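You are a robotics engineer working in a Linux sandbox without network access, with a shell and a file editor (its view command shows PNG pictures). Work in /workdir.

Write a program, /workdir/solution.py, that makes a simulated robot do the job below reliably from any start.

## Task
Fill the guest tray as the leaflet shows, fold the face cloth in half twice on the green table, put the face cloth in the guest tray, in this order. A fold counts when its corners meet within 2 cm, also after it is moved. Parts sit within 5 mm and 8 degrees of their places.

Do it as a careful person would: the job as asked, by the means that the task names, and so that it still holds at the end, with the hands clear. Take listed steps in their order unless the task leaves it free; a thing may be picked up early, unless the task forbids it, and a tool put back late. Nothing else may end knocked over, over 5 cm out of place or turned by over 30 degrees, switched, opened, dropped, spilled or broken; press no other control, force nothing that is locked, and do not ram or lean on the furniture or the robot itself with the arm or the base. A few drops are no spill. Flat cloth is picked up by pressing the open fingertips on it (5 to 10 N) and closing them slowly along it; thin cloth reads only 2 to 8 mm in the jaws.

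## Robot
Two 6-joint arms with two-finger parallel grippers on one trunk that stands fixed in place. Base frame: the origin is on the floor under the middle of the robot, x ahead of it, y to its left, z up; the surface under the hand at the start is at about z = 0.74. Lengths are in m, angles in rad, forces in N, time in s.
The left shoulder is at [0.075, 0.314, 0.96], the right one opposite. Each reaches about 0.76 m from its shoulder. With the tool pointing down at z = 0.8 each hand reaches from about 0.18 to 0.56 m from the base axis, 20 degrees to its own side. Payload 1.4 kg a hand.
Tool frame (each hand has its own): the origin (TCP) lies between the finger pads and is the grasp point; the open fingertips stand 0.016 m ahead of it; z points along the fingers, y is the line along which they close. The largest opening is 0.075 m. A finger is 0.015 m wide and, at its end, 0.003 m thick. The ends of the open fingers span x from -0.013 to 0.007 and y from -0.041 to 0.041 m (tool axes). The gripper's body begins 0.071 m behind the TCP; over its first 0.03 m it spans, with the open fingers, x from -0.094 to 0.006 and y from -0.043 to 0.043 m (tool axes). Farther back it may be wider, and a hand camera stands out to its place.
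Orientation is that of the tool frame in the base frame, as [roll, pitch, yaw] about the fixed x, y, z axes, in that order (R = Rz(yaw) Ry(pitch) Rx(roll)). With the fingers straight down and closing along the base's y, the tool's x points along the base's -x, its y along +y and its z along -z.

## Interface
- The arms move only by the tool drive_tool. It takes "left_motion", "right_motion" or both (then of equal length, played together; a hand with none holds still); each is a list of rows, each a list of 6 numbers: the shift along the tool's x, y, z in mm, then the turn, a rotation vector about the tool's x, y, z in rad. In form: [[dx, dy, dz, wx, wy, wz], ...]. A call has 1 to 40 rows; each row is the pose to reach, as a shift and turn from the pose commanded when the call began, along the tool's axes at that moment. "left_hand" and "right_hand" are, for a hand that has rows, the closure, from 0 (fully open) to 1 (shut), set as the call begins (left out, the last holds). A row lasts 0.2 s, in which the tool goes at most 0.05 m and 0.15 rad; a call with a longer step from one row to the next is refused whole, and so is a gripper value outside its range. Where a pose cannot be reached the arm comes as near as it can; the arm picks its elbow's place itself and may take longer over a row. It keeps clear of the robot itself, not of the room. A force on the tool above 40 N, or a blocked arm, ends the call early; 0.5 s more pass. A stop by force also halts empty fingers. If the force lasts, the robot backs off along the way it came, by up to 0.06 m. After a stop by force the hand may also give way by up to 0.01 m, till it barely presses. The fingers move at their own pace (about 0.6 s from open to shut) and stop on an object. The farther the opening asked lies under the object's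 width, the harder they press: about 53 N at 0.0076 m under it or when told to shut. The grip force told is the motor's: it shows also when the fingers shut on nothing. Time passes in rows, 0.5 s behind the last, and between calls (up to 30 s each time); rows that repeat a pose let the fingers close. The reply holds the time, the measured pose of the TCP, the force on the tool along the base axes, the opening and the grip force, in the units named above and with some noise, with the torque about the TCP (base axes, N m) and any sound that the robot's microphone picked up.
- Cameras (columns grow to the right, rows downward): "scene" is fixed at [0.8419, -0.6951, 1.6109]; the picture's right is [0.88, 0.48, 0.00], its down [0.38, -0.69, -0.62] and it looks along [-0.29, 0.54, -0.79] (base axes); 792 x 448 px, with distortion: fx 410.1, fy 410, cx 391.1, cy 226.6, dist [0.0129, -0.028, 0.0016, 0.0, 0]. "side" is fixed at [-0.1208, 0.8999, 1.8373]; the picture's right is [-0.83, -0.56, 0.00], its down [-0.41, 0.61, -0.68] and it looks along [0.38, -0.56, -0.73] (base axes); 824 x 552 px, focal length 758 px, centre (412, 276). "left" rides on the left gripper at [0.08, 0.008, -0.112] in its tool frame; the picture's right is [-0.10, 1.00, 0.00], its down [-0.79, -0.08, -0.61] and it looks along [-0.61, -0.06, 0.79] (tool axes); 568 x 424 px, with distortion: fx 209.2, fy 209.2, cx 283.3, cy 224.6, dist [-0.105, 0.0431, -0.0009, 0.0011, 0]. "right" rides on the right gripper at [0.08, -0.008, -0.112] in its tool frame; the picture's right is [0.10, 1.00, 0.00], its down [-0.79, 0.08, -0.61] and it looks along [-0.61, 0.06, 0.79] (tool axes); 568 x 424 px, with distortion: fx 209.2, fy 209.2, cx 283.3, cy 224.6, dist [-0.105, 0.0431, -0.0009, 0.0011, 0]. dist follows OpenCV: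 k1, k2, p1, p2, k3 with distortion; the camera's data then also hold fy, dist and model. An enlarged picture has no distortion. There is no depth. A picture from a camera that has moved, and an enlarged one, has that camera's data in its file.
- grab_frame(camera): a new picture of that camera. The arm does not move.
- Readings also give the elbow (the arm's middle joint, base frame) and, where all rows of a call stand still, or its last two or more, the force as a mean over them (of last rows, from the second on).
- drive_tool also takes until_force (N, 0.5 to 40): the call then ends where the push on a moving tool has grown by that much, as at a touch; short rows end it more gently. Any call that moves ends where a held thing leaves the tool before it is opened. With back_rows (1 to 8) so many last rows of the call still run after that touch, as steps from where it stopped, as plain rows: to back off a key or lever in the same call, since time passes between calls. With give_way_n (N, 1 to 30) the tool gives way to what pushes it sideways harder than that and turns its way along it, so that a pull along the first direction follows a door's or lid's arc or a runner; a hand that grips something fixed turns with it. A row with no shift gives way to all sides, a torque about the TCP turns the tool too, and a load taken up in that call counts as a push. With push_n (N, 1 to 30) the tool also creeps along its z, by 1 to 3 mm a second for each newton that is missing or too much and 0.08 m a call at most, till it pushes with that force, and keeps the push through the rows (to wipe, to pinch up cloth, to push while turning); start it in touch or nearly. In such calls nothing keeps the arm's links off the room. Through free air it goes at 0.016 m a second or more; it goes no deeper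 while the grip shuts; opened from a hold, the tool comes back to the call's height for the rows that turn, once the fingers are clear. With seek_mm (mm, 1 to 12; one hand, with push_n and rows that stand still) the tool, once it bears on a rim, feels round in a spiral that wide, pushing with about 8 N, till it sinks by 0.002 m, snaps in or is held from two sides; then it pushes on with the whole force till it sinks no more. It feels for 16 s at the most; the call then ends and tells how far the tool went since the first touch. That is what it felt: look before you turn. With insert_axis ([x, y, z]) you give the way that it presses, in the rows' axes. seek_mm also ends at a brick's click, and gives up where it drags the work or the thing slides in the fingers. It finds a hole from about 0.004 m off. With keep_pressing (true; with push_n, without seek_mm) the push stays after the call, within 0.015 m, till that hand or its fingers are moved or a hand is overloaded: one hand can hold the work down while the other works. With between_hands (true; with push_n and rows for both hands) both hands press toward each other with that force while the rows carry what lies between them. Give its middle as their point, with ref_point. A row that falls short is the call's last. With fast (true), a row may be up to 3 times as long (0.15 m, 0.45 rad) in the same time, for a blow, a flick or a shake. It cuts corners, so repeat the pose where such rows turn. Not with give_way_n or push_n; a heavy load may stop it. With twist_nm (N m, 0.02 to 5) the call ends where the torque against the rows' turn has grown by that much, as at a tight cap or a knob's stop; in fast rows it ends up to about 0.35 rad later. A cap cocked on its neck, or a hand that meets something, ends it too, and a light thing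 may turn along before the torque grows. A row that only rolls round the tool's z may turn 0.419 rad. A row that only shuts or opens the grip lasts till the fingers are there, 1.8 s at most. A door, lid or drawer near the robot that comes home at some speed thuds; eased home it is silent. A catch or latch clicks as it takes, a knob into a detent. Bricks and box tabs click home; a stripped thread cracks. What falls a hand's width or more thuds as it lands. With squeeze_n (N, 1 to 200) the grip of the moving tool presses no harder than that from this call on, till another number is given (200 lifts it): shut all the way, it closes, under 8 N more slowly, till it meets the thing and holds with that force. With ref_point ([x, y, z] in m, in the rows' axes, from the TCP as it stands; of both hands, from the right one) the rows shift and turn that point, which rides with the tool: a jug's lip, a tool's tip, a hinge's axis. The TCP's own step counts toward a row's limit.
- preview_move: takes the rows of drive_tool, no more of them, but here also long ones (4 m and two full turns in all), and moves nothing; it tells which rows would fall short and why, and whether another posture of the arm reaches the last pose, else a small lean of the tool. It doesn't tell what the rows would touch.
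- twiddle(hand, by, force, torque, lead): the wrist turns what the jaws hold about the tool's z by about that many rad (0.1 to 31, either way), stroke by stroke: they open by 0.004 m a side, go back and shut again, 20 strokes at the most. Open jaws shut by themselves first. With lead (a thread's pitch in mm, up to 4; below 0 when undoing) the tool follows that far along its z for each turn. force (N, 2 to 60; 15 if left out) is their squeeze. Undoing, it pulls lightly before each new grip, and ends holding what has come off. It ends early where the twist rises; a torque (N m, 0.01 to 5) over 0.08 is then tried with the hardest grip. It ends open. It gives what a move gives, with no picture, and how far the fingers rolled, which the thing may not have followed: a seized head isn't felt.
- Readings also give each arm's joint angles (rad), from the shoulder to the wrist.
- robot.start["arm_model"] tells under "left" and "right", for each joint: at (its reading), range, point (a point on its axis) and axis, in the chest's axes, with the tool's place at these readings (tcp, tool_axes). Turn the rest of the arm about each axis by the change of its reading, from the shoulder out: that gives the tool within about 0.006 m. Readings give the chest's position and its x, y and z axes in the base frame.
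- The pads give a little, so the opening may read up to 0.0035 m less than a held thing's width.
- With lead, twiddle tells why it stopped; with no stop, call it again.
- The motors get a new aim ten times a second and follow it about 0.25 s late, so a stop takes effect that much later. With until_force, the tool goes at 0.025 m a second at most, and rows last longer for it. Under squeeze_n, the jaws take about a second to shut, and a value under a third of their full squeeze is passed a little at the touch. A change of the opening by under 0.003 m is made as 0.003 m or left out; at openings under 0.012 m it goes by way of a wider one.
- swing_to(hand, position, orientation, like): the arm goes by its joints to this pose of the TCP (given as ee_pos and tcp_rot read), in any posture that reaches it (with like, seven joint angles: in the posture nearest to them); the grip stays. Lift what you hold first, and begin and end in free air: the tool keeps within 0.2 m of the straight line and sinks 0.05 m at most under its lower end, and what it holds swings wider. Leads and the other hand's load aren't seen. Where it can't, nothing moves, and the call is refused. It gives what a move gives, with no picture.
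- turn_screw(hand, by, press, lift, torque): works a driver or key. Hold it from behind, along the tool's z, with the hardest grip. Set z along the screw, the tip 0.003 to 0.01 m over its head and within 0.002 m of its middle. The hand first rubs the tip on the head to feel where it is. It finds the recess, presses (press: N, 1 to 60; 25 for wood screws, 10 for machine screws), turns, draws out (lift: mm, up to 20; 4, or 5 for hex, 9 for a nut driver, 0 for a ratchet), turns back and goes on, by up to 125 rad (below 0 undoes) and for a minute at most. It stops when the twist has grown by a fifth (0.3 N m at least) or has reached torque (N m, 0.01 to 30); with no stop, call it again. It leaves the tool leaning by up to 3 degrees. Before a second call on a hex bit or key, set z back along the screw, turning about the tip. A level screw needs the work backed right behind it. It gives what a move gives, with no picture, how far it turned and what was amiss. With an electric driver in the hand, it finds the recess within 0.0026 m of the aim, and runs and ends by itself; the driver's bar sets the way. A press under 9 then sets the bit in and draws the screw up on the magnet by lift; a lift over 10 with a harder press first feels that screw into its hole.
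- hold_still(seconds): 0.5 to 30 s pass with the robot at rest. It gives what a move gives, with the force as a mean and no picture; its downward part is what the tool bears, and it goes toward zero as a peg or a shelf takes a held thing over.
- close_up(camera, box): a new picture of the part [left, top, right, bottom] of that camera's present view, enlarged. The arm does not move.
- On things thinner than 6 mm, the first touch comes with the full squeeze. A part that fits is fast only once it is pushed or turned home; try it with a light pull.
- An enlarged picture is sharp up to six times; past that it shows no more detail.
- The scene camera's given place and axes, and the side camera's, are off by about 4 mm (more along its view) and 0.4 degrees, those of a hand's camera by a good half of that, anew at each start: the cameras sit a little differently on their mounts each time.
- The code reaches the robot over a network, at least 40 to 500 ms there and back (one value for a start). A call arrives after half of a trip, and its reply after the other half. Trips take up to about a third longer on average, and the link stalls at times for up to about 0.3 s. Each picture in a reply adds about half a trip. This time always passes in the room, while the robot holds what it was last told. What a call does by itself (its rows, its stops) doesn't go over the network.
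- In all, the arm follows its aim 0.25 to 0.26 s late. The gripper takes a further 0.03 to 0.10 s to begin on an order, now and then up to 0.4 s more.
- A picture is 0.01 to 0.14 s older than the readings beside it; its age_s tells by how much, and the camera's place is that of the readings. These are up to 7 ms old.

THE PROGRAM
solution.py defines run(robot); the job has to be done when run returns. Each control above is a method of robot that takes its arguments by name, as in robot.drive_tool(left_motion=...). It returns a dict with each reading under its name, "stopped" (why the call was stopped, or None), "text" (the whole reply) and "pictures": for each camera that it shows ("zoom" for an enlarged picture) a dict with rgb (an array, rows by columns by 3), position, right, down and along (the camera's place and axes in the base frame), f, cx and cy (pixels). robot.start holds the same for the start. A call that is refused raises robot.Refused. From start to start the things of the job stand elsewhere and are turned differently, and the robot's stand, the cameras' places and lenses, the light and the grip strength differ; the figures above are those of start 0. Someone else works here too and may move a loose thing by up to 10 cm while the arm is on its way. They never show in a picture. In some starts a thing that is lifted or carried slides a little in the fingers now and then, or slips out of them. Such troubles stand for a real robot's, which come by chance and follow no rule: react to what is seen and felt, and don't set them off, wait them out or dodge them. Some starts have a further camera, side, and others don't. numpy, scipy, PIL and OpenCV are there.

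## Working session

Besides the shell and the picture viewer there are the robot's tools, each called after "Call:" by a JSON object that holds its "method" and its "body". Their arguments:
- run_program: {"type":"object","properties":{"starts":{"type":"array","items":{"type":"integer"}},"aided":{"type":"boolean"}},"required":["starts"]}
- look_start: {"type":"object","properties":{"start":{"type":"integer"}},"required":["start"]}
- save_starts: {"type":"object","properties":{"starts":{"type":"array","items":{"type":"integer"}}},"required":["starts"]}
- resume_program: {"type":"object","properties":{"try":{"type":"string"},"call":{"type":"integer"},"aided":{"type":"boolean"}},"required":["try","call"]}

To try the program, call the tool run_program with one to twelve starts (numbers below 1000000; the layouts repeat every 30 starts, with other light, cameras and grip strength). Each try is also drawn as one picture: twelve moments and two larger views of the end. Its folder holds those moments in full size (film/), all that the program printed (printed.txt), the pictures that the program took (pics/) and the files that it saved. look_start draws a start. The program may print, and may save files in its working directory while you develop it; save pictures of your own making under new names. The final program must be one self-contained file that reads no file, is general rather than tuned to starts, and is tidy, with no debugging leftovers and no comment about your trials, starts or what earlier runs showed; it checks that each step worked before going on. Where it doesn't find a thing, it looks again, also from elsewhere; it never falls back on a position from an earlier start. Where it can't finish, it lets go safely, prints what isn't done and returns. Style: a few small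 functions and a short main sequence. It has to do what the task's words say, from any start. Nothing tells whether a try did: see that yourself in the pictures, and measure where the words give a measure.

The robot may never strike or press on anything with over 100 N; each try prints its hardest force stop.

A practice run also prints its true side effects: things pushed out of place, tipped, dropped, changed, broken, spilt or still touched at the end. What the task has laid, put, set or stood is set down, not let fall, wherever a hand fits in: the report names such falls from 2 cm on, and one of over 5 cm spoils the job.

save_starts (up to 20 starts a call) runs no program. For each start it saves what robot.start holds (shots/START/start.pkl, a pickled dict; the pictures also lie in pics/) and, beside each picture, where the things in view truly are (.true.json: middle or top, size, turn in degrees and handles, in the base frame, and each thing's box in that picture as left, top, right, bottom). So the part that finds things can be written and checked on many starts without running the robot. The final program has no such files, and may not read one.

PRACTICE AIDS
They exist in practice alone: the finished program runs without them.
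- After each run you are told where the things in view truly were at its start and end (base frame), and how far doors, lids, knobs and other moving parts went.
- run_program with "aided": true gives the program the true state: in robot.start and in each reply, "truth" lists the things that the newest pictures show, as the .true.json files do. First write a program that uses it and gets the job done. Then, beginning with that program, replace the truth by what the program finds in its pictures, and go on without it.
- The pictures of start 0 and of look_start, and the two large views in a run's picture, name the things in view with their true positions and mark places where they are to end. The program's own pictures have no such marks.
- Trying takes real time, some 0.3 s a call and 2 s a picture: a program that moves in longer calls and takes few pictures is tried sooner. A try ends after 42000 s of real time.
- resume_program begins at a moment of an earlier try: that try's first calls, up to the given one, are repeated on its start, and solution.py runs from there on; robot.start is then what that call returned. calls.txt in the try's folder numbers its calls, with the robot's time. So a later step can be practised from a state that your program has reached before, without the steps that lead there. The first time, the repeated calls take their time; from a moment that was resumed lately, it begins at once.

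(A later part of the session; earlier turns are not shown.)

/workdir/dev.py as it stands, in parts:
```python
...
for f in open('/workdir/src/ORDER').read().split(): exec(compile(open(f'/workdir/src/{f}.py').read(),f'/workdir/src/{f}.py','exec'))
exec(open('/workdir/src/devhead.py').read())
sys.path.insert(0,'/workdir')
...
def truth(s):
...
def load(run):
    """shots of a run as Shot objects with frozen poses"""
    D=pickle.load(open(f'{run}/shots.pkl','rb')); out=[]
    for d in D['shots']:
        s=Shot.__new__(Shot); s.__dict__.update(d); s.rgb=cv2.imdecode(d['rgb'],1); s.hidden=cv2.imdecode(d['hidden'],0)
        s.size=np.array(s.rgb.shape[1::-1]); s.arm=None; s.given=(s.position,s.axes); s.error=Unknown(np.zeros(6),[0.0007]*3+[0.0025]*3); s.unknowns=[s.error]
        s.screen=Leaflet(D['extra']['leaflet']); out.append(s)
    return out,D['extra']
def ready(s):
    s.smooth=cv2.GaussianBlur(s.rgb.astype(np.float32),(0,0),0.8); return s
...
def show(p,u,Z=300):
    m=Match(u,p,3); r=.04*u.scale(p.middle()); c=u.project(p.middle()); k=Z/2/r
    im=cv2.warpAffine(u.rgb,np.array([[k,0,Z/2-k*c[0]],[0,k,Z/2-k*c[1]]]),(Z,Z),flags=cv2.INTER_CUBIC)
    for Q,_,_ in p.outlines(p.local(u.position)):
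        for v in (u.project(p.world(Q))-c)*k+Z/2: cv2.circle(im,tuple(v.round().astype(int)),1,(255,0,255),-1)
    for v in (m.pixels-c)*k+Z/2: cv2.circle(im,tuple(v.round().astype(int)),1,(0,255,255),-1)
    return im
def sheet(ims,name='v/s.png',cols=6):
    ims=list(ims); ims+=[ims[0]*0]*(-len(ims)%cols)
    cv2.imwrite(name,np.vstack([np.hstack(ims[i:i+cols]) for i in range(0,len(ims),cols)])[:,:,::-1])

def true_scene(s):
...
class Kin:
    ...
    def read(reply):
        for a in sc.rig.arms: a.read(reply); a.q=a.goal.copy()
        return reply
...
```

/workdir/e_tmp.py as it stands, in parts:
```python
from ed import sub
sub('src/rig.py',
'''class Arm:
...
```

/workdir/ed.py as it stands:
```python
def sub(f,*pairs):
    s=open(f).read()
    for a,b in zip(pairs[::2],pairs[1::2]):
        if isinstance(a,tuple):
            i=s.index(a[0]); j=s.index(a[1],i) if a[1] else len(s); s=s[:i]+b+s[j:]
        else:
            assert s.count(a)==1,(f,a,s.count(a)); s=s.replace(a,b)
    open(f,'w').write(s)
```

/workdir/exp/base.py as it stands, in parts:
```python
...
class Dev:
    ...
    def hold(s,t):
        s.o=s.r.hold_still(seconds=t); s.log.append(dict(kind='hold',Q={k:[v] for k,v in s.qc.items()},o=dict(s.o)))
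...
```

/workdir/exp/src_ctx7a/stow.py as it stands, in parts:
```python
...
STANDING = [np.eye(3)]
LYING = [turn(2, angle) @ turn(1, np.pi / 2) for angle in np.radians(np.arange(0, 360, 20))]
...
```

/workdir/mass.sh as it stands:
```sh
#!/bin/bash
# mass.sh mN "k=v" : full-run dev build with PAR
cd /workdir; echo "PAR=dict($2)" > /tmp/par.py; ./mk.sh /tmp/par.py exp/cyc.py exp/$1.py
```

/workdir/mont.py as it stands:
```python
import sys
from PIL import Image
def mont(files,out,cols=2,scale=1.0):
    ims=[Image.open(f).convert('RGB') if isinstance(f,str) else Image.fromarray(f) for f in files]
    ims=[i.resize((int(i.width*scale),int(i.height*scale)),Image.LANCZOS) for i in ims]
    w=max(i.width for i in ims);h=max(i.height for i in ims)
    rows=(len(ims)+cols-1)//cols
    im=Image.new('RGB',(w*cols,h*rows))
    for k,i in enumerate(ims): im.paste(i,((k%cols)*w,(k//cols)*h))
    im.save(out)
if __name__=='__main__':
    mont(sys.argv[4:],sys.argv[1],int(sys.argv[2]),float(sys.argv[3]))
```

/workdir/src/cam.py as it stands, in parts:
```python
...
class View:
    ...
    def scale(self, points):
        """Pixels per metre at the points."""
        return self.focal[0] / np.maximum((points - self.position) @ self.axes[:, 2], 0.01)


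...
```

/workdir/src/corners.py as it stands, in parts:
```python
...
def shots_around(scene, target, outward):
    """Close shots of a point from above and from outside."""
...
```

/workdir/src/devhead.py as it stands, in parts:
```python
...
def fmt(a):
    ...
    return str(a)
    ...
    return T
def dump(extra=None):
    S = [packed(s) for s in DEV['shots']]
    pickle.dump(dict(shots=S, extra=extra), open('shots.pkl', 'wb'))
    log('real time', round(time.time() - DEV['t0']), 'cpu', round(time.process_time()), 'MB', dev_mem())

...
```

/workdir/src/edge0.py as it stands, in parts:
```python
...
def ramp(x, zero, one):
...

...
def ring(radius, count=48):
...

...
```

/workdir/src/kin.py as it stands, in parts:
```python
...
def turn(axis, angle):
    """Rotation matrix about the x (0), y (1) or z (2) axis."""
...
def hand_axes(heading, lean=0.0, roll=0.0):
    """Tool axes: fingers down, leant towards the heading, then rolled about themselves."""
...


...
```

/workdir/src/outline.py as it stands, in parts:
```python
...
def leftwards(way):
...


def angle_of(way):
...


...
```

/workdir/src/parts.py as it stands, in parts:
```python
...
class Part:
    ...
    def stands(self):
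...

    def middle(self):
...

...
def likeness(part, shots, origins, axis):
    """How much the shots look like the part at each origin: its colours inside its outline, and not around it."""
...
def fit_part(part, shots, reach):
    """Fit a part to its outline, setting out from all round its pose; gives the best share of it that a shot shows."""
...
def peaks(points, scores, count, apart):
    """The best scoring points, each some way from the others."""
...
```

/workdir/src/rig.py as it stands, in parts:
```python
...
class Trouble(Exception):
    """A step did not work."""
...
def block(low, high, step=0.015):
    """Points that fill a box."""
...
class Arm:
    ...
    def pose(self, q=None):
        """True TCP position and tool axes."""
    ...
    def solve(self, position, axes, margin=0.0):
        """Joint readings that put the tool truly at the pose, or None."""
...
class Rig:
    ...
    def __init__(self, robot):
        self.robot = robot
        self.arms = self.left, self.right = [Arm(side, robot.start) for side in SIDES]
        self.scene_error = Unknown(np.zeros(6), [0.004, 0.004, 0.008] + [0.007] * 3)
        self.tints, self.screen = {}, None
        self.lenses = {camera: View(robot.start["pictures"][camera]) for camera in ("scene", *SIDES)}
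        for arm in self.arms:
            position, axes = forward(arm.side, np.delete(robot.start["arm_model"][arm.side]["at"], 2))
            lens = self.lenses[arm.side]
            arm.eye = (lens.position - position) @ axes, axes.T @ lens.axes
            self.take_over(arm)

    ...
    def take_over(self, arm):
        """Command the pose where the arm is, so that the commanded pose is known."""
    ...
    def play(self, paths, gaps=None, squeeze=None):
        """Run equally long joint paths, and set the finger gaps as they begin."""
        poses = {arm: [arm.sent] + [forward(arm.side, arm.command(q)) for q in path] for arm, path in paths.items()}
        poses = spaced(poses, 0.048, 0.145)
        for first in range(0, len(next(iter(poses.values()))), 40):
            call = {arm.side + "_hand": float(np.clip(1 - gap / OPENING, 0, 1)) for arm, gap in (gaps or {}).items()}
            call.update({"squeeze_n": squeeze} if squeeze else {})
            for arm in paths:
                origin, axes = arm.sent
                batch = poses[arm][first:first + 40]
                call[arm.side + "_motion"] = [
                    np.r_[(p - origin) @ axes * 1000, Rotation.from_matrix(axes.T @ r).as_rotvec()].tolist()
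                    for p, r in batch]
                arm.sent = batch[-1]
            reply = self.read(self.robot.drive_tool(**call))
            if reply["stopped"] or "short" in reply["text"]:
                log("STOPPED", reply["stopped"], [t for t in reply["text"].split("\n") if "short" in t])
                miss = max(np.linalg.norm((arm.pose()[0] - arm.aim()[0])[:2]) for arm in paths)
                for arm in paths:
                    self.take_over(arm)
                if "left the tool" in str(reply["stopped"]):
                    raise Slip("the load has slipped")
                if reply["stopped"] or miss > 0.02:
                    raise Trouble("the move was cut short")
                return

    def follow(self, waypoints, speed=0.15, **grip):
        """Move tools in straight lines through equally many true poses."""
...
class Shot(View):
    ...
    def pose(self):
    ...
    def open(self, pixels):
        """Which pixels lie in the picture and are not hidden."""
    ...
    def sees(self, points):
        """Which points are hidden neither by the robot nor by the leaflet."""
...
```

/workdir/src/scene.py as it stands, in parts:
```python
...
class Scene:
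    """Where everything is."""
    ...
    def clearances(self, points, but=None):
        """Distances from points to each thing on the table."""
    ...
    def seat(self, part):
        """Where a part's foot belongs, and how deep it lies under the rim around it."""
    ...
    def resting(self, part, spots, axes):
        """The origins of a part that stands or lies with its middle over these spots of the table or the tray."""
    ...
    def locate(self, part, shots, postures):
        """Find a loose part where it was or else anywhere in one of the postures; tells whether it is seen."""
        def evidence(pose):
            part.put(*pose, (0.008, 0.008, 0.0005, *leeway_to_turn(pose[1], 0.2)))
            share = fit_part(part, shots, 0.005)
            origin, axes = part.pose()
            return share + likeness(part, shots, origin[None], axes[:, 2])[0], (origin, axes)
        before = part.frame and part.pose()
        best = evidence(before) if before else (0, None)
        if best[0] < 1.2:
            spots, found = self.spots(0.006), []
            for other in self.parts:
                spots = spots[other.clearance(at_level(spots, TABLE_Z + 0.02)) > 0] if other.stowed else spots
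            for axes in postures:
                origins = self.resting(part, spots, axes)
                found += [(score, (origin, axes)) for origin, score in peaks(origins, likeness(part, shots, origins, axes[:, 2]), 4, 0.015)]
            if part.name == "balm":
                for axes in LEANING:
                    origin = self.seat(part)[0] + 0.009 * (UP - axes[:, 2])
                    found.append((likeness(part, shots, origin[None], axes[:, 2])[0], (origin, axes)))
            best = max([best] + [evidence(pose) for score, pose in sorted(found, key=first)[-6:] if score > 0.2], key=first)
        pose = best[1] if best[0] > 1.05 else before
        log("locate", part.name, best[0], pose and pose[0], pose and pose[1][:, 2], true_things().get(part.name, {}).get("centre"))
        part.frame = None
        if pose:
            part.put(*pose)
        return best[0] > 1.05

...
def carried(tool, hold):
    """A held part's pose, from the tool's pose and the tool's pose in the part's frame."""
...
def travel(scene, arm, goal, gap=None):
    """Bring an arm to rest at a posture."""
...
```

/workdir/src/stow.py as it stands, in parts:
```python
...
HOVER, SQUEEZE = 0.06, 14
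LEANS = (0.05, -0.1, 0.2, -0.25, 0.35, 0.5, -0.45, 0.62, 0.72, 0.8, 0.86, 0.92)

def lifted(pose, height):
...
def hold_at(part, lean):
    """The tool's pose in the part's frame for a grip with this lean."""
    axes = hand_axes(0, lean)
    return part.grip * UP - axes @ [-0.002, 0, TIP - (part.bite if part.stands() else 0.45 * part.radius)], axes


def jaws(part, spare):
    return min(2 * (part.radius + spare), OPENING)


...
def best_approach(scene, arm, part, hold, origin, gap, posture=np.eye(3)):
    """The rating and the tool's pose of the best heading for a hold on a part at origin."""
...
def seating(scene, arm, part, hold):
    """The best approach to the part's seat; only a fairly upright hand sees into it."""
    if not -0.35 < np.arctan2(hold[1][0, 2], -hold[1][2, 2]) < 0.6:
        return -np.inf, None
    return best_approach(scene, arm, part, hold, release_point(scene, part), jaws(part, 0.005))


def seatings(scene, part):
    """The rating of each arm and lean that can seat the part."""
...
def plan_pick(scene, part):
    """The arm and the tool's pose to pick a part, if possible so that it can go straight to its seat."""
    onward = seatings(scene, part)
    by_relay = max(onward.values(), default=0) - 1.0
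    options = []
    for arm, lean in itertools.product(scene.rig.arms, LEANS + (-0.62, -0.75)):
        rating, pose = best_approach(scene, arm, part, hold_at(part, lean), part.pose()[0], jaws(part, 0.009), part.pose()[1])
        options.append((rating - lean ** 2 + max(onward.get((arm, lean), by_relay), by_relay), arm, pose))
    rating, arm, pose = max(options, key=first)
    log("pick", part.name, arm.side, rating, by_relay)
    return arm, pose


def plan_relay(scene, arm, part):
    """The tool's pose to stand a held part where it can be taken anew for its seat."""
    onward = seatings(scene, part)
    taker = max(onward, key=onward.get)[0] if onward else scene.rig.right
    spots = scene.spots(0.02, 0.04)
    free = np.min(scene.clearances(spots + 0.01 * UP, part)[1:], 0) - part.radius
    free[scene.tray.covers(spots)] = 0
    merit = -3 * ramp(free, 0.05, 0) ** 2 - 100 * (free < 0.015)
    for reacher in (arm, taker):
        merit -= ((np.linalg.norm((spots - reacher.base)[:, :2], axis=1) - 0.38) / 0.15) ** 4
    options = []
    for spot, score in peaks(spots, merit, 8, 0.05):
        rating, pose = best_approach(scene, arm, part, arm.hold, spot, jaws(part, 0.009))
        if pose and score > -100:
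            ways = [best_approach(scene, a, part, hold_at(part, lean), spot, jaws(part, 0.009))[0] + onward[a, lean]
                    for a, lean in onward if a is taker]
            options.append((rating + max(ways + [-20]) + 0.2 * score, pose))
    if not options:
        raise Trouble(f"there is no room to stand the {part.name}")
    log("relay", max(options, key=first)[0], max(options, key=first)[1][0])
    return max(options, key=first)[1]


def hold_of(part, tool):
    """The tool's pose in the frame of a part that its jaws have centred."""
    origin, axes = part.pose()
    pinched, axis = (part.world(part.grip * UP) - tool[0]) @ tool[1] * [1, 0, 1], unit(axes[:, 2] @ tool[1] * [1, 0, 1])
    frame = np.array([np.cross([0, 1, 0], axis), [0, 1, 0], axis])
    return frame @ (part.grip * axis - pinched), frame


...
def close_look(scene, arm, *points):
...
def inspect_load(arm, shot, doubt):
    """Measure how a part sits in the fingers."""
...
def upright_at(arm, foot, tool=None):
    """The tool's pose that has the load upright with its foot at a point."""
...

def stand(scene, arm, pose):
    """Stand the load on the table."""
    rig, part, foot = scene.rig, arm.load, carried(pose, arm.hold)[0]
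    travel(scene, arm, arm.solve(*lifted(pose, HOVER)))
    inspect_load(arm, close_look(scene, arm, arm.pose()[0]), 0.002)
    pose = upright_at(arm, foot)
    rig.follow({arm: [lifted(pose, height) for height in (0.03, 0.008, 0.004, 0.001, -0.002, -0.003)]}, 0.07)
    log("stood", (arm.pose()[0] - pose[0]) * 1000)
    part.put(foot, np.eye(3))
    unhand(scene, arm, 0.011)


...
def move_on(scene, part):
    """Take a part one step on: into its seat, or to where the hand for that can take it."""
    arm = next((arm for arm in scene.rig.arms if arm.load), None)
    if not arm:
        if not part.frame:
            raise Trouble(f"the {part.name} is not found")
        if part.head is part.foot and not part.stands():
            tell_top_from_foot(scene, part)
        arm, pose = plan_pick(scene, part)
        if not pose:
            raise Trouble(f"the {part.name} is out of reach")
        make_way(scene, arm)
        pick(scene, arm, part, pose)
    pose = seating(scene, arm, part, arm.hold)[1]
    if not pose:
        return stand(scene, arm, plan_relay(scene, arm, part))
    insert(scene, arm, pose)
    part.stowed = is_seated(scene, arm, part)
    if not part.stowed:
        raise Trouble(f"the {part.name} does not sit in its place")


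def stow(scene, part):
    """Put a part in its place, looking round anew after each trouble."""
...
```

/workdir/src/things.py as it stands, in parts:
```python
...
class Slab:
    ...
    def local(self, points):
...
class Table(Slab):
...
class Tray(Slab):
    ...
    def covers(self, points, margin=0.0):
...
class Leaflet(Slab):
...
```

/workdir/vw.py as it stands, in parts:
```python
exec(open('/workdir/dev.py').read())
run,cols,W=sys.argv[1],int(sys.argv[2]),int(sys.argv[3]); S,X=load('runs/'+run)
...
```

Call:
{"method": "resume_program", "body": {"try": "062_start22", "call": 103, "aided": true}}

```text
start 22: the program ran to its end; ended at 250 s after 4 calls; force stops 0; side effects: none; picture: runs/063_start22/film.png
truly, at the start (base frame, m): guest tray middle [0.474, -0.166, 0.753], turned -91.0 degrees; round soap dish middle [0.622, 0.175, 0.751], turned 60.0 degrees; round honey soap middle [0.588, 0.367, 0.754], turned 126.0 degrees; hand salve pot middle [0.747, 0.36, 0.761], turned 142.0 degrees; votive candle middle [0.4, 0.172, 0.765], turned -47.0 degrees; lip balm tube middle [0.494, 0.341, 0.773], turned -94.0 degrees; face cloth middle [0.489, 0.059, 0.761], its own corners [[0.507, 0.05, 0.743], [0.535, -0.039, 0.751], [0.526, -0.039, 0.771], [0.529, 0.194, 0.743]], 26% lying open; green table top [0.61, 0.0, 0.74], turned -90.0 degrees; guest tray top [0.422, -0.165, 0.746], turned -91.0 degrees
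truly, at the end (base frame, m): guest tray middle [0.474, -0.166, 0.753], turned -91.0 degrees; round soap dish middle [0.3, 0.012, 0.751], turned 21.0 degrees; round honey soap middle [0.588, 0.367, 0.754], turned 126.0 degrees; hand salve pot middle [0.747, 0.36, 0.761], turned 142.0 degrees; votive candle middle [0.4, 0.172, 0.765], turned -47.0 degrees; lip balm tube middle [0.494, 0.341, 0.773], turned -94.0 degrees; face cloth middle [0.489, 0.059, 0.761], its own corners [[0.507, 0.05, 0.743], [0.535, -0.039, 0.751], [0.526, -0.039, 0.771], [0.529, 0.194, 0.743]], 26% lying open; green table top [0.61, 0.0, 0.74], turned -90.0 degrees; guest tray top [0.422, -0.165, 0.746], turned -91.0 degrees
t: 247.1
left_ee_pos: [0.0701, 0.5106, 1.0656]
left_tcp_rot: [3.114, 0.548, -1.646]
left_wrist_force: [0.9, 0.7, -2.4]
left_torque: [0.01, -0.02, -0.02]
left_finger_gap: 0.0751
left_gripper_force: 0.0
left_joint angles: [-1.503, -0.504, 0.0, 1.895, 1.201, 1.595, -0.005]
left_elbow: [0.0529, 0.193, 1.1911]
right_ee_pos: [0.3159, -0.0067, 0.7664]
right_tcp_rot: [-3.123, 0.318, -2.281]
right_wrist_force: [0.4, -0.3, 1.0]
right_torque: [-0.01, 0.1, 0.08]
right_finger_gap: 0.0751
right_gripper_force: 0.1
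right_joint angles: [0.86, 0.6, 0.0, 1.948, 0.276, 1.59, 0.0]
right_elbow: [0.17, -0.172, 1.178]
right joints allow a turn about the tool's z of: [2.094, -2.094]
chest position: [0.0, 0.0, 0.9602]
chest axes: [[1.0, 0.0, 0.0], [0.0, 1.0, 0.0], [0.0, 0.0, 1.0]]
every row is in reach
```

```bash
cd /workdir && python3 - <<'E'
from ed import sub
sub('src/rig.py','''                for arm in paths:
                    self.take_over(arm)
''','''                for arm in self.arms:
                    self.take_over(arm)
''')
E
cat > /tmp/k2.py <<'E'
exec(open('/workdir/dev.py').read())
for i,n in enumerate(('dish','soap','pot','candle','balm')):
    D=sorted([(round(min(np.hypot(*(truth(s)[n]['c'][:2]-[.06,y])) for y in (.3,-.3))*1000),s) for s in range(30)])[::-1][:4]
    sc=true_scene(0); sc.heap=None; p=sc.parts[i]; sc.parts=[p]; L=sc.rig.left; out=[]
    for lean in (.72,.8,.86,.92,.98,1.04,1.1):
        ok=[d for d in np.arange(.64,.74,.002) if (p.put([.06+d*np.cos(.1),.3+d*np.sin(.1),.74],np.eye(3)),setattr(sc.leaflet.place,'value',np.array([2.,0,0])),best_approach(sc,L,p,hold_at(p,lean),p.pose()[0],jaws(p,.009))[1])[2]]
        out.append(round(max(ok,default=0)*1000))
    print(n,D,out)
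import glob
for f in sorted(glob.glob('runs/0[56]*/state.pkl')):
    D=pickle.load(open(f,'rb')); print([ (np.round(a['stand'].value[0]*1000) if hasattr(a['stand'],'value') else np.round(a['stand'][0]*1000)) for a in D['arms']],end=' ')
E
python3 /tmp/k2.py | sed 's/np.float64//g'
```

```text
dish [(688, 6), (618, 21), (614, 2), (607, 8)] [662, 680, 694, 706, 0, 0, 0]
soap [(683, 27), (680, 24), (637, 13), (584, 6)] [662, 680, 692, 706, 0, 0, 0]
pot [(700, 20), (690, 22), (685, 19), (648, 25)] [658, 676, 690, 702, 714, 0, 0]
candle [(668, 17), (663, 1), (544, 19), (529, 13)] [658, 676, 690, 702, 712, 0, 0]
balm [(493, 5), (492, 8), (489, 15), (455, 20)] [654, 672, 686, 698, 710, 720, 0]
[(7.0), (-1.0)] [(-1.0), (-5.0)] [(-3.0), (-4.0)] [(-0.0), (1.0)] [(-6.0), (-3.0)] [(9.0), (-5.0)] [(-17.0), (13.0)] [(-5.0), (-8.0)] [(5.0), (-12.0)] [(-7.0), (-19.0)] [(-1.0), (19.0)] [(-5.0), (4.0)] [(-1.0), (11.0)] [(-13.0), (-3.0)] [(-7.0), (4.0)] [(5.0), (-1.0)] [(-3.0), (-5.0)] [(7.0), (-1.0)] [(-2.0), (-3.0)] [(-1.0), (-2.0)] [(8.0), (-5.0)] [(-17.0), (13.0)] [(-18.0), (13.0)] [(-6.0), (-19.0)] 
```

```bash
cd /workdir && python3 - <<'E'
from ed import sub
sub('src/stow.py','0.8, 0.86, 0.92)','0.8, 0.86, 0.92, 0.98, 1.04)',
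('    axes = hand_axes(0, lean)\n    return part.grip * UP','\n\ndef jaws('),
'''    axes, height = hand_axes(0, lean), min(part.grip + max(0.07 * (lean - 0.9), 0), part.height - 0.005)
    return height * UP - axes @ [-0.002, 0, TIP - (part.bite if part.stands() else 0.45 * part.radius)], axes
''')
E
python3 /tmp/k2.py | head -5; for r in 0 9 17; do grep -E "SABO|ends|pick (candle|balm)|locate (candle|balm)|TROUBLE the (candle|balm)" runs/062_start$r/log.txt | awk '/SABO/{n=0} /ends/||n++<4' | grep -A4 -E "SABOTAGE (candle|balm)|ends" | cut -c1-125 | uniq | head -14; done
cat > /tmp/k3.py <<'E'
exec(open('/workdir/dev.py').read())
sc=true_scene(0); sc.heap=None; P=sc.parts; L=sc.rig.left
for i in (1,3,4):
  p=P[i]; sc.parts=[p]
  for spot in ((.33,.3),(.45,.3),(.55,.3),(.62,.3)):
    out=''
    for ax in LYING:
        p.put(sc.resting(p,np.array([[*spot,.74]]),ax)[0],ax)
        ok=[any(best_approach(sc,a,p,hold_at(p,l),p.pose()[0],jaws(p,.009),ax)[1] for a in sc.rig.arms for l in leans) for leans in ((.92,1.04,-.75,.8),(1.57,-1.57,2,1.3,-1.3,-2))]
        out+='R' if ok[0] else 'v' if ok[1] else '.'
    print(p.name,spot,out)
E
python3 /tmp/k3.py
```

```text
dish [(688, 6), (618, 21), (614, 2), (607, 8)] [662, 680, 694, 706, 0, 0, 0]
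soap [(683, 27), (680, 24), (637, 13), (584, 6)] [662, 680, 692, 706, 716, 0, 0]
pot [(700, 20), (690, 22), (685, 19), (648, 25)] [658, 676, 690, 702, 714, 724, 0]
candle [(668, 17), (663, 1), (544, 19), (529, 13)] [658, 676, 690, 702, 712, 724, 0]
balm [(493, 5), (492, 8), (489, 15), (455, 20)] [654, 672, 686, 698, 708, 720, 728]
[c213 t424 p55] SABOTAGE candle 0.85
[c231 t455 p62] locate candle 0.9922 [0.3781, 0.3269, 0.7373] [-0.0031, 0.0024, 1.0] [0.407, 0.331, 0.758]
[c231 t455 p62] locate balm 1.6264 [0.3711, 0.2406, 0.7389] [-0.0034, -0.0015, 1.0] [0.373, 0.241, 0.773]
[c270 t527 p81] locate candle 1.2703 [0.3798, 0.3314, 0.7579] [0.9999, -0.0118, -0.0002] [0.407, 0.331, 0.758]
[c288 t575 p87] ends 0.0369 0.1727 [0.9999, -0.0118, -0.0002] [-0.3205, -0.3349, 0.038, 0.0446, 0.3915, 0.4103]
[c324 t632 p100] ends 0.143 0.1866 [0.9981, -0.0612, 0.0003] [-0.3237, -0.3384, 0.0368, 0.0373, 0.3879, 0.4079]
[c360 t687 p113] ends 0.0756 0.2092 [0.9993, -0.0374, 0.0003] [-0.3211, -0.3313, 0.0451, 0.0419, 0.3813, 0.4013]
[c396 t743 p126] ends 0.1563 0.1949 [0.9993, -0.038, 0.0007] [-0.3241, -0.332, 0.0434, 0.0424, 0.3873, 0.4055]
[c432 t798 p139] ends 0.1122 0.1939 [0.9995, -0.0322, 0.0005] [-0.3241, -0.3295, 0.0475, 0.0427, 0.3897, 0.4075]
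[c460 t852 p147] SABOTAGE balm -0.85
[c478 t884 p154] locate candle 1.2451 [0.3807, 0.3321, 0.755] [0.9991, -0.0412, 0.0028] [0.407, 0.331, 0.758]
[c478 t884 p154] locate balm 0.6118 [0.3704, 0.241, 0.7397] [-0.0034, 0.0001, 1.0] [0.357, 0.248, 0.748]
[c517 t958 p173] locate candle 1.2574 [0.3807, 0.332, 0.7554] [0.9996, -0.027, 0.0032] [0.407, 0.331, 0.758]
[c219 t461 p61] SABOTAGE candle -1.2
[c237 t496 p68] locate candle 0.9629 [0.4763, 0.3322, 0.7385] [-0.0055, 0.0046, 1.0] [0.466, 0.328, 0.758]
[c237 t496 p68] locate balm 1.4176 [0.4154, 0.3275, 0.7398] [0.0023, 0.0003, 1.0] [0.415, 0.324, 0.773]
[c276 t572 p87] locate candle 1.2706 [0.4918, 0.3313, 0.7572] [-1.0, 0.0022, -0.0016] [0.466, 0.328, 0.758]
[c294 t626 p93] ends 0.0491 0.156 [-1.0, 0.0022, -0.0016] [-0.3629, -0.3791, 0.0059, 0.0109, 0.3807, 0.4026]
[c330 t688 p106] ends 0.0598 0.1332 [-0.9994, -0.0345, -0.0026] [-0.3875, -0.3615, 0.0024, 0.0049, 0.3818, 0.4093]
[c366 t750 p119] ends 0.0358 0.1537 [-0.9989, -0.0468, -0.0028] [-0.362, -0.3836, -0.0049, 0.012, 0.3797, 0.4053]
[c402 t810 p132] ends 0.0935 0.1311 [-1.0, 0.0066, -0.0035] [-0.3631, -0.3816, -0.0007, 0.0048, 0.3831, 0.4081]
[c438 t870 p145] ends 0.0959 0.1006 [-0.9987, -0.0515, -0.0038] [-0.3863, -0.3582, 0.0002, 0.0078, 0.4003, 0.3798]
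[c464 t929 p153] SABOTAGE balm -1
[c482 t963 p160] locate candle 1.2019 [0.4952, 0.3308, 0.7582] [-0.9983, -0.0586, -0.0034] [0.471, 0.328, 0.757]
[c482 t963 p160] locate balm 0.5244 [0.4154, 0.3266, 0.7407] [0.0024, 0.0025, 1.0] [0.379, 0.318, 0.748]
[c521 t1040 p179] locate candle 1.2633 [0.497, 0.3307, 0.7574] [-0.9999, 0.0156, -0.0036] [0.471, 0.328, 0.757]
[c203 t473 p55] SABOTAGE candle -1.2
[c221 t514 p62] locate candle 1.2095 [0.4584, -0.4439, 0.7389] [-0.0015, 0.003, 1.0] [0.464, -0.436, 0.758]
[c221 t514 p62] locate balm 1.7191 [0.434, 0.1499, 0.7402] [-0.0015, 0.0009, 1.0] [0.439, 0.155, 0.773]
[c221 t514 p62] pick candle right -0.5521 -1.5421
[c257 t591 p76] ends 0.1599 0.1978 [0.9327, -0.3607, 0.001] [-0.3842, -0.3955, -0.0094, 0.0014, 0.3745, 0.3911]
[c293 t662 p89] ends 0.1422 0.1905 [0.9325, -0.3612, 0.0011] [-0.3882, -0.3975, -0.0057, -0.0043, 0.3695, 0.3895]
[c329 t735 p102] ends 0.1273 0.1788 [0.9356, -0.353, 0.0013] [-0.3842, -0.3978, -0.0083, -0.0011, 0.3719, 0.3902]
soap (0.33, 0.3) RRRRRRRRvvvRRRRRRR
soap (0.45, 0.3) vvRRRRRRRRRRRRRRRv
soap (0.55, 0.3) vvvRRRRRRRRRRRRRvv
soap (0.62, 0.3) vvvvRRRRRRRRRRRvvv
candle (0.33, 0.3) RRRRRRRRvvvRRRRRRR
candle (0.45, 0.3) vvRRRRRRRRRRRRRRRv
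candle (0.55, 0.3) vvvvRRRRRRRRRRRvvv
candle (0.62, 0.3) vvvvRRRRRRRRRRRvvv
balm (0.33, 0.3) RRRRRRRRvvvRRRRRRR
balm (0.45, 0.3) vvvRRRRRRRRRRRRRvv
balm (0.55, 0.3) vvvvRRRRRRRRRRRvvv
balm (0.62, 0.3) vvvvvRRRRRRRRRvvvv
```

```bash
cd /workdir && python3 - <<'E'
from ed import sub
sub('src/stow.py','min(part.grip + max(0.07 * (lean - 0.9), 0), part.height - 0.005)','min(part.grip + 0.07 * (lean - 0.9) * (0.9 < lean < 1.1), part.height - 0.005)',
'LEANS + (-0.62, -0.75)):','LEANS + (-0.62, -0.75, 1.57, -1.57, 1.9)):',
('def plan_relay(','    if not options:\n        raise Trouble(f"there is no room to stand'),
'''def plan_relay(scene, arm, part):
    """The tool's pose to stand a held part where it can be taken anew for its seat, or to lay it so that it can be righted."""
    onward, postures, extent = seatings(scene, part), STANDING, part.radius
    if abs(lean_of(arm.hold)) > 1.15:
        onward, postures, extent = {(arm, 0.92): 0, (arm, -0.75): 0}, LYING[5:14:2], part.height / 2
    taker, gap = max(onward, key=onward.get)[0] if onward else scene.rig.right, jaws(part, 0.009)
    spots = scene.spots(0.02, 0.04)
    free = np.min(scene.clearances(spots + 0.01 * UP, part)[1:], 0) - extent
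    free[scene.tray.covers(spots)] = 0
    inset = np.min(Table.size / 2 - np.abs(scene.table.local(spots)[:, :2]), 1)
    merit = -3 * ramp(free, 0.05, 0) ** 2 - 100 * (free < 0.015) - 3 * ramp(inset, 0.11, 0.03) ** 2
    for reacher in (arm, taker):
        merit -= ((np.linalg.norm((spots - reacher.base)[:, :2], axis=1) - 0.38) / 0.15) ** 4
    options = []
    for (spot, score), axes in itertools.product(peaks(spots, merit, 10, 0.04), postures):
        origin = scene.resting(part, spot, axes)
        rating, pose = best_approach(scene, arm, part, arm.hold, origin, gap, axes)
        if pose and score > -100:
            ways = [best_approach(scene, a, part, hold_at(part, lean), origin, gap, axes)[0] + onward[a, lean]
                    for a, lean in onward if a is taker]
            options.append((rating + max(ways + [-20]) + 0.5 * score, pose))
''',
'there is no room to stand the','there is no room to put down the',
'def jaws(','''def lean_of(hold):
    return np.arctan2(hold[1][0, 2], -hold[1][2, 2])


def jaws(''',
'np.arctan2(hold[1][0, 2], -hold[1][2, 2]) < 0.6','lean_of(hold) < 0.6',
('def stand(scene','    rig.follow({arm: [lifted(pose, height) for height in (0.03, 0.008'),
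'''def put_down(scene, arm, pose):
    """Set the load on the table."""
    rig, part, (foot, axes) = scene.rig, arm.load, carried(pose, arm.hold)
    travel(scene, arm, arm.solve(*lifted(pose, HOVER)))
    inspect_load(arm, close_look(scene, arm, arm.pose()[0]), 0.002)
    if part.stands():
        pose = upright_at(arm, foot)
''',
'    part.put(foot, np.eye(3))\n','    part.put(foot, axes)\n',
'return stand(scene','return put_down(scene',
'''    origin, axes = part.pose()
    shots = sorted(shots_around(scene, part.middle(), leftwards(axes[:, 2])), key=lambda shot: shot.position @ axes[:, 2])
    face = block((-1, -1), (1, 1), 0.1) * 0.5 * part.radius
''','''    shots = list(shots_around(scene, part.middle(), leftwards(part.pose()[1][:, 2])))
    scene.locate(part, shots, LYING)
    (origin, axes), face = part.pose(), np.concatenate([ring(radius) for radius in np.linspace(0, 0.65 * part.radius, 15)])
    shots.sort(key=lambda shot: shot.position @ axes[:, 2])
''')
E
grep -n "^def hold_of" -A6 src/stow.py; grep -E "locate balm|stock" runs/062_start9/log.txt | tail -6 | cut -c1-130; cat > /tmp/l5.py <<'E'
exec(open('/workdir/dev.py').read())
S,X=load('runs/062_start9'); shots=[ready(S[i]) for i in range(161,180)]
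class R: arms=[]
sc=Scene(R,Table(X['table']),Tray(X['tray']),Leaflet(X['leaflet'])); p=sc.parts[4]; log=lambda *a:print(fmt(a))
for ang in (11,191):
    ax=turn(2,np.radians(ang))@turn(1,np.pi/2); o=sc.resting(p,np.array([[.379,.320,.74]]),ax); print(likeness(p,shots,o,ax[:,2]))
    p.put(o[0],ax,(0.008,0.008,0.0005,.003,.003,.2)); print(fit_part(p,shots,.005),p.pose()[0],p.pose()[1][:,2])
sheet([show(p,u,200) for u in sorted(shots,key=lambda u:-u.scale(p.middle())*u.sees(p.middle()))[:6]])
E
python3 /tmp/l5.py
```

```text
115:def hold_of(part, tool):
116-    """The tool's pose in the frame of a part that its jaws have centred."""
117-    origin, axes = part.pose()
118-    pinched, axis = (part.world(part.grip * UP) - tool[0]) @ tool[1] * [1, 0, 1], unit(axes[:, 2] @ tool[1] * [1, 0, 1])
119-    frame = np.array([np.cross([0, 1, 0], axis), [0, 1, 0], axis])
120-    return frame @ (part.grip * axis - pinched), frame
121-
[c702 t1499 p264] locate balm 0 None None [0.379, 0.318, 0.748]
[c741 t1576 p283] locate balm 0.88 None None [0.379, 0.318, 0.748]
[c741 t1576 p283] stock True [balm]
[c757 t1632 p290] locate balm 0 None None [0.379, 0.318, 0.748]
[c796 t1708 p309] locate balm 0.8462 None None [0.379, 0.318, 0.748]
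[c796 t1708 p309] stock True [balm]
[-0.081]
0.71 [0.3491 0.3176 0.7483] [0.988  0.1544 0.0005]
[0.4669]
0.9900990099009901 [0.4117 0.3278 0.7484] [-0.9821 -0.1882 -0.    ]Traceback (most recent call last):
  File "/tmp/l5.py", line 8, in <module>
    sheet([show(p,u,200) for u in sorted(shots,key=lambda u:-u.scale(p.middle())*u.sees(p.middle()))[:6]])
                                  ~~~~~~^^^^^^^^^^^^^^^^^^^^^^^^^^^^^^^^^^^^^^^^^^^^^^^^^^^^^^^^^^^^
  File "/tmp/l5.py", line 8, in <lambda>
    sheet([show(p,u,200) for u in sorted(shots,key=lambda u:-u.scale(p.middle())*u.sees(p.middle()))[:6]])
                                                                                 ~~~~~~^^^^^^^^^^^^
  File "/workdir/src/rig.py", line 359, in sees
    return self.open(self.project(points)) & ~np.any(blocked, 0)
           ~~~~~~~~~^^^^^^^^^^^^^^^^^^^^^^
  File "/workdir/src/rig.py", line 352, in open
    return self.inside(pixels, 2) & (sample(self.hidden, pixels) == 0)
                                     ~~~~~~^^^^^^^^^^^^^^^^^^^^^
  File "/workdir/src/cam.py", line 53, in sample
    return values.reshape(-1, *image.shape[2:])[:len(flat)].reshape(*pixels.shape[:-1], *image.shape[2:])
           ~~~~~~~~~~~~~~~~~~~~~~~~~~~~~~~~~~~~~~~~~~~~~~~~~~~~~~~~^^^^^^^^^^^^^^^^^^^^^^^^^^^^^^^^^^^^^^
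TypeError: reshape() takes exactly 1 argument (0 given)
```

View /workdir/v/s.png

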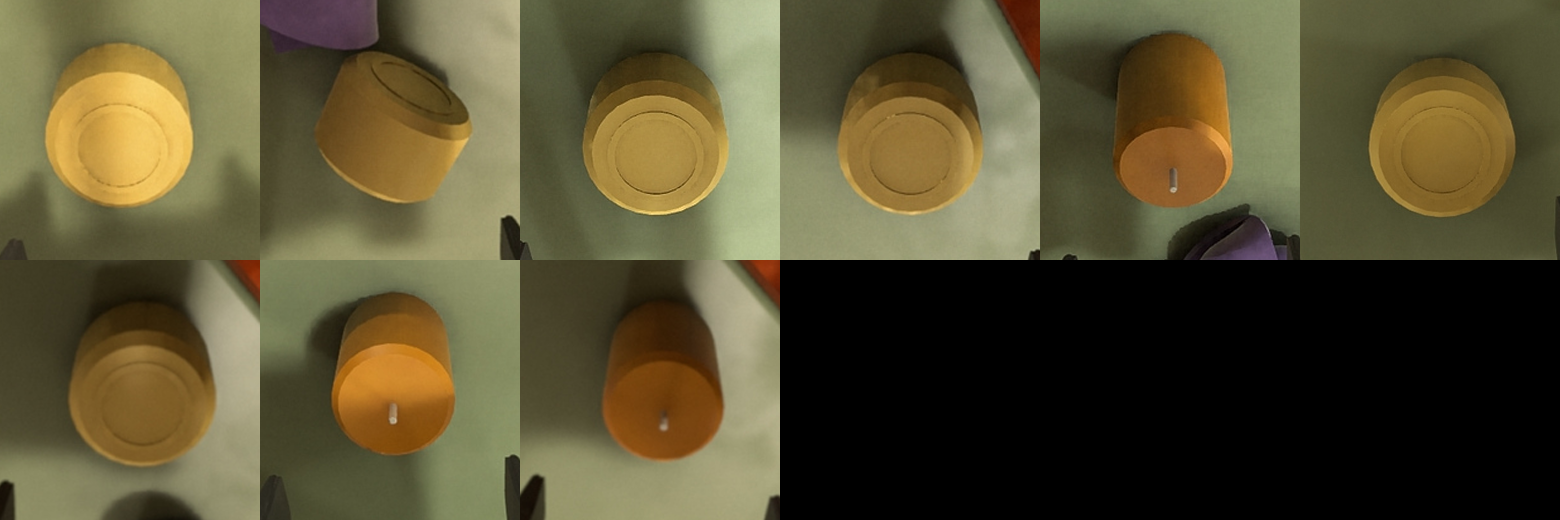

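```bash
cd /workdir && grep -E "locate balm|stock" runs/062_start9/log.txt | tail -17 | head -5 | cut -c1-130; cat > /tmp/l5.py <<'E'
exec(open('/workdir/dev.py').read())
S,X=load('runs/062_start9')
class R: arms=[]
sc=Scene(R,Table(X['table']),Tray(X['tray']),Leaflet(X['leaflet'])); p=sc.parts[4]; log=lambda *a:print(fmt(a))
for a in (161,291):
  shots=[ready(S[i]) for i in range(a,a+19)]
  spots=sc.spots(.006); found=[]; t=time.time()
  for axes in LYING:
    origins=sc.resting(p,spots,axes); found+=[(s,o+axes[:,2]*.033,np.degrees(angle_of(axes[:,2])).round()) for o,s in peaks(origins,likeness(p,shots,origins,axes[:,2]),4,.015)]
  print(time.time()-t,[fmt(f) for f in sorted(found,key=first)[::-1][:7]])
E
python3 /tmp/l5.py
```

```text
[c521 t1040 p179] locate balm 0.9089 [0.4154, 0.3266, 0.7407] [0.0024, 0.0025, 1.0] [0.379, 0.318, 0.748]
[c521 t1040 p179] stock True [balm]
[c537 t1099 p186] locate balm 0 None None [0.379, 0.318, 0.748]
[c576 t1176 p205] locate balm 0.9712 None None [0.379, 0.318, 0.748]
[c576 t1176 p205] stock True [balm]
14.255225419998169 ['[0.4972, [0.3609, 0.3439, 0.748], -100.0]', '[0.4848, [0.3549, 0.3439, 0.748], -80.0]', '[0.4577, [0.3429, 0.338, 0.748], -60.0]', '[0.4569, [0.3428, 0.29, 0.748], 60.0]', '[0.4496, [0.3727, 0.2899, 0.748], 120.0]', '[0.4409, [0.3607, 0.2839, 0.748], 100.0]', '[0.4205, [0.3848, 0.3259, 0.748], -160.0]']
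14.57221269607544 ['[0.4732, [0.3609, 0.3439, 0.748], -100.0]', '[0.4503, [0.3429, 0.338, 0.748], -60.0]', '[0.45, [0.3549, 0.3439, 0.748], -80.0]', '[0.4419, [0.3428, 0.29, 0.748], 60.0]', '[0.4343, [0.3608, 0.2899, 0.748], 100.0]', '[0.4333, [0.3727, 0.2899, 0.748], 120.0]', '[0.4098, [0.3728, 0.3439, 0.748], -120.0]']
```

```bash
cd /workdir && sed -i 's/sorted(found, key=first)\[-6:\]/sorted(found, key=first)[-14:]/' src/scene.py && cat > kin4.py <<'E'
exec(open('/workdir/dev.py').read())
import multiprocessing as mp
def one(s):
    sc=true_scene(s); out=[s]; globals()['log']=lambda *a:0; rng=np.random.default_rng(s)
    for p in sc.parts:
        if len(sys.argv)>1 and p.name!='dish':
            ax=LYING[rng.integers(18)]; p.put(sc.resting(p,p.pose()[0],ax),ax)
        tag=''
        try:
          for k in range(5):
            arm,pose=plan_pick(sc,p)
            if not pose: tag+='X'; break
            arm.load,arm.hold=p,hold_of(p,pose); tag+=arm.side[0]
            if seating(sc,arm,p,arm.hold)[1]: break
            pose=plan_relay(sc,arm,p); p.put(*carried(pose,arm.hold)); arm.load=None
            if p.name=='dish': tag+=str(round(1000*np.min(Table.size/2-np.abs(sc.table.local(p.pose()[0])[:2]))))
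          else: tag+='LOOP'
        except Trouble as t: tag+='T'
        arm.load=None; p.put(sc.seat(p)[0],np.eye(3)); p.stowed=True; out.append(tag)
    return ' '.join(map(str,out))
with mp.Pool(2) as p: print(' | '.join(p.map(one,range(30))))
E
time python3 kin4.py; time python3 kin4.py lying
```

```text
0 l100r lr l l lr | 1 l100r r lr lr r | 2 l120r lr lr l lr | 3 l80r lr r r lr | 4 l100r r lr lr lr | 5 l100r lr lr lr lr | 6 l80r lr lr lr lr | 7 l120r lr lr lr lr | 8 l80r lr r lr lr | 9 l100r lr l lr lr | 10 l120r lr lr r lr | 11 l l lr lr l | 12 l80r r lr lr r | 13 l80r lr lr lr lr | 14 l100r r r r lr | 15 l120r lr lr lr lr | 16 l120r lr l l lr | 17 l80r lr r rr lr | 18 r lr lr r lr | 19 l120r lr lr lr lr | 20 l60r lr lr lr lr | 21 r140r r lr r lr | 22 l100r lr lr lr lr | 23 r lr lr lr lr | 24 l120r lr lr lr lr | 25 l100r r lr lr lr | 26 l100r r l l l | 27 l lr l lr lr | 28 l120r lr l l lr | 29 l140r r r lr lr
0 l100r llr lr lr lr | 1 l100r llr lr X lr | 2 l120r lr llr llr lr | 3 l80r rr llr rlr lr | 4 l100r rr llr lr lr | 5 l100r rr rr llr llr | 6 l80r lr lr rr lr | 7 l120r lrr lr rr lr | 8 l80r lr lr lr lrr | 9 l100r lr lrr llr lr | 10 l120r lr llr lr lr | 11 l lT llr lr lr | 12 l80r llr lr llr llr | 13 l80r X lr llr lr | 14 l100r lT rr rr lr | 15 l120r llr lr rr llr | 16 l120r llr lr rr lr | 17 l80r lr rr X lr | 18 r llr lr lr rr | 19 l120r lr lr rrr lrr | 20 l60r lT X lr lr | 21 r140r llr lrr lr rr | 22 l100r lr X rr llr | 23 r lrr lr lr lr | 24 l120r lT lr rr lr | 25 l100r rr X lrr lrr | 26 l100r rr lr lr lr | 27 l X lr lr lr | 28 l120r lr llr lr lr | 29 l140r rrr lr lr lr
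real	3m26.893s
user	6m30.508s
sys	0m0.183s

real	4m57.367s
user	9m38.594s
sys	0m0.168s
```

```bash
cd /workdir && python3 - <<'E'
from ed import sub
sub('src/stow.py','0.8, 0.86, 0.92, 0.98, 1.04)','0.8, 0.86, 0.92)',
'''    for arm, lean in itertools.product(scene.rig.arms, LEANS + (-0.62, -0.75, 1.57, -1.57, 1.9)):
''','''    leans = LEANS + (-0.62, -0.75) + ((0.98, 1.04) if part.stands() else (1.57, -1.57, 1.9))
    for arm, lean in itertools.product(scene.rig.arms, leans):
''')
sub('src/devhead.py',"def dump(extra=None):","def dump(extra=None):") 
E
sed -n 11,21p src/devhead.py; sed -n 39,43p src/devhead.py; sed -i 's/            except Trouble as t: log(.FAILED.,t); print(t)/            except Trouble as t: log("FAILED",t); print(t); break/' exp/m2.py; ./mass.sh m2 "who=('candle','balm')"
```

```text
def keep(shot):
    if DEV['file']: shot.truth = DEV['truth']; shot.call = DEV['calls']; DEV['shots'].append(shot)
    if len(DEV['shots']) > 30: DEV['shots'][-31] = packed(DEV['shots'][-31])
def packed(s):
    return s if isinstance(s, dict) else dict(rgb=cv2.imencode('.jpg', s.rgb, [cv2.IMWRITE_JPEG_QUALITY, 97, cv2.IMWRITE_JPEG_SAMPLING_FACTOR, cv2.IMWRITE_JPEG_SAMPLING_FACTOR_444])[1] if str(getattr(s, 'note', ''))[:1] != 'C' else cv2.imencode('.png', s.rgb)[1], position=s.position, axes=s.axes, focal=s.focal, centre=s.centre, dist=s.dist, tint=s.tint,
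              hidden=cv2.imencode('.png', s.hidden)[1], cam=s.arm.side if s.arm else 'scene', q=s.q, truth=s.truth, call=s.call, note=getattr(s, 'note', None),
              hands=getattr(s, 'hands', None))
def dev_mem():
    import resource
    return resource.getrusage(resource.RUSAGE_SELF).ru_maxrss // 1024
class Spy:
def dump(extra=None):
    S = [packed(s) for s in DEV['shots']]
    pickle.dump(dict(shots=S, extra=extra), open('shots.pkl', 'wb'))
    log('real time', round(time.time() - DEV['t0']), 'cpu', round(time.process_time()), 'MB', dev_mem())

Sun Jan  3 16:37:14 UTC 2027
```

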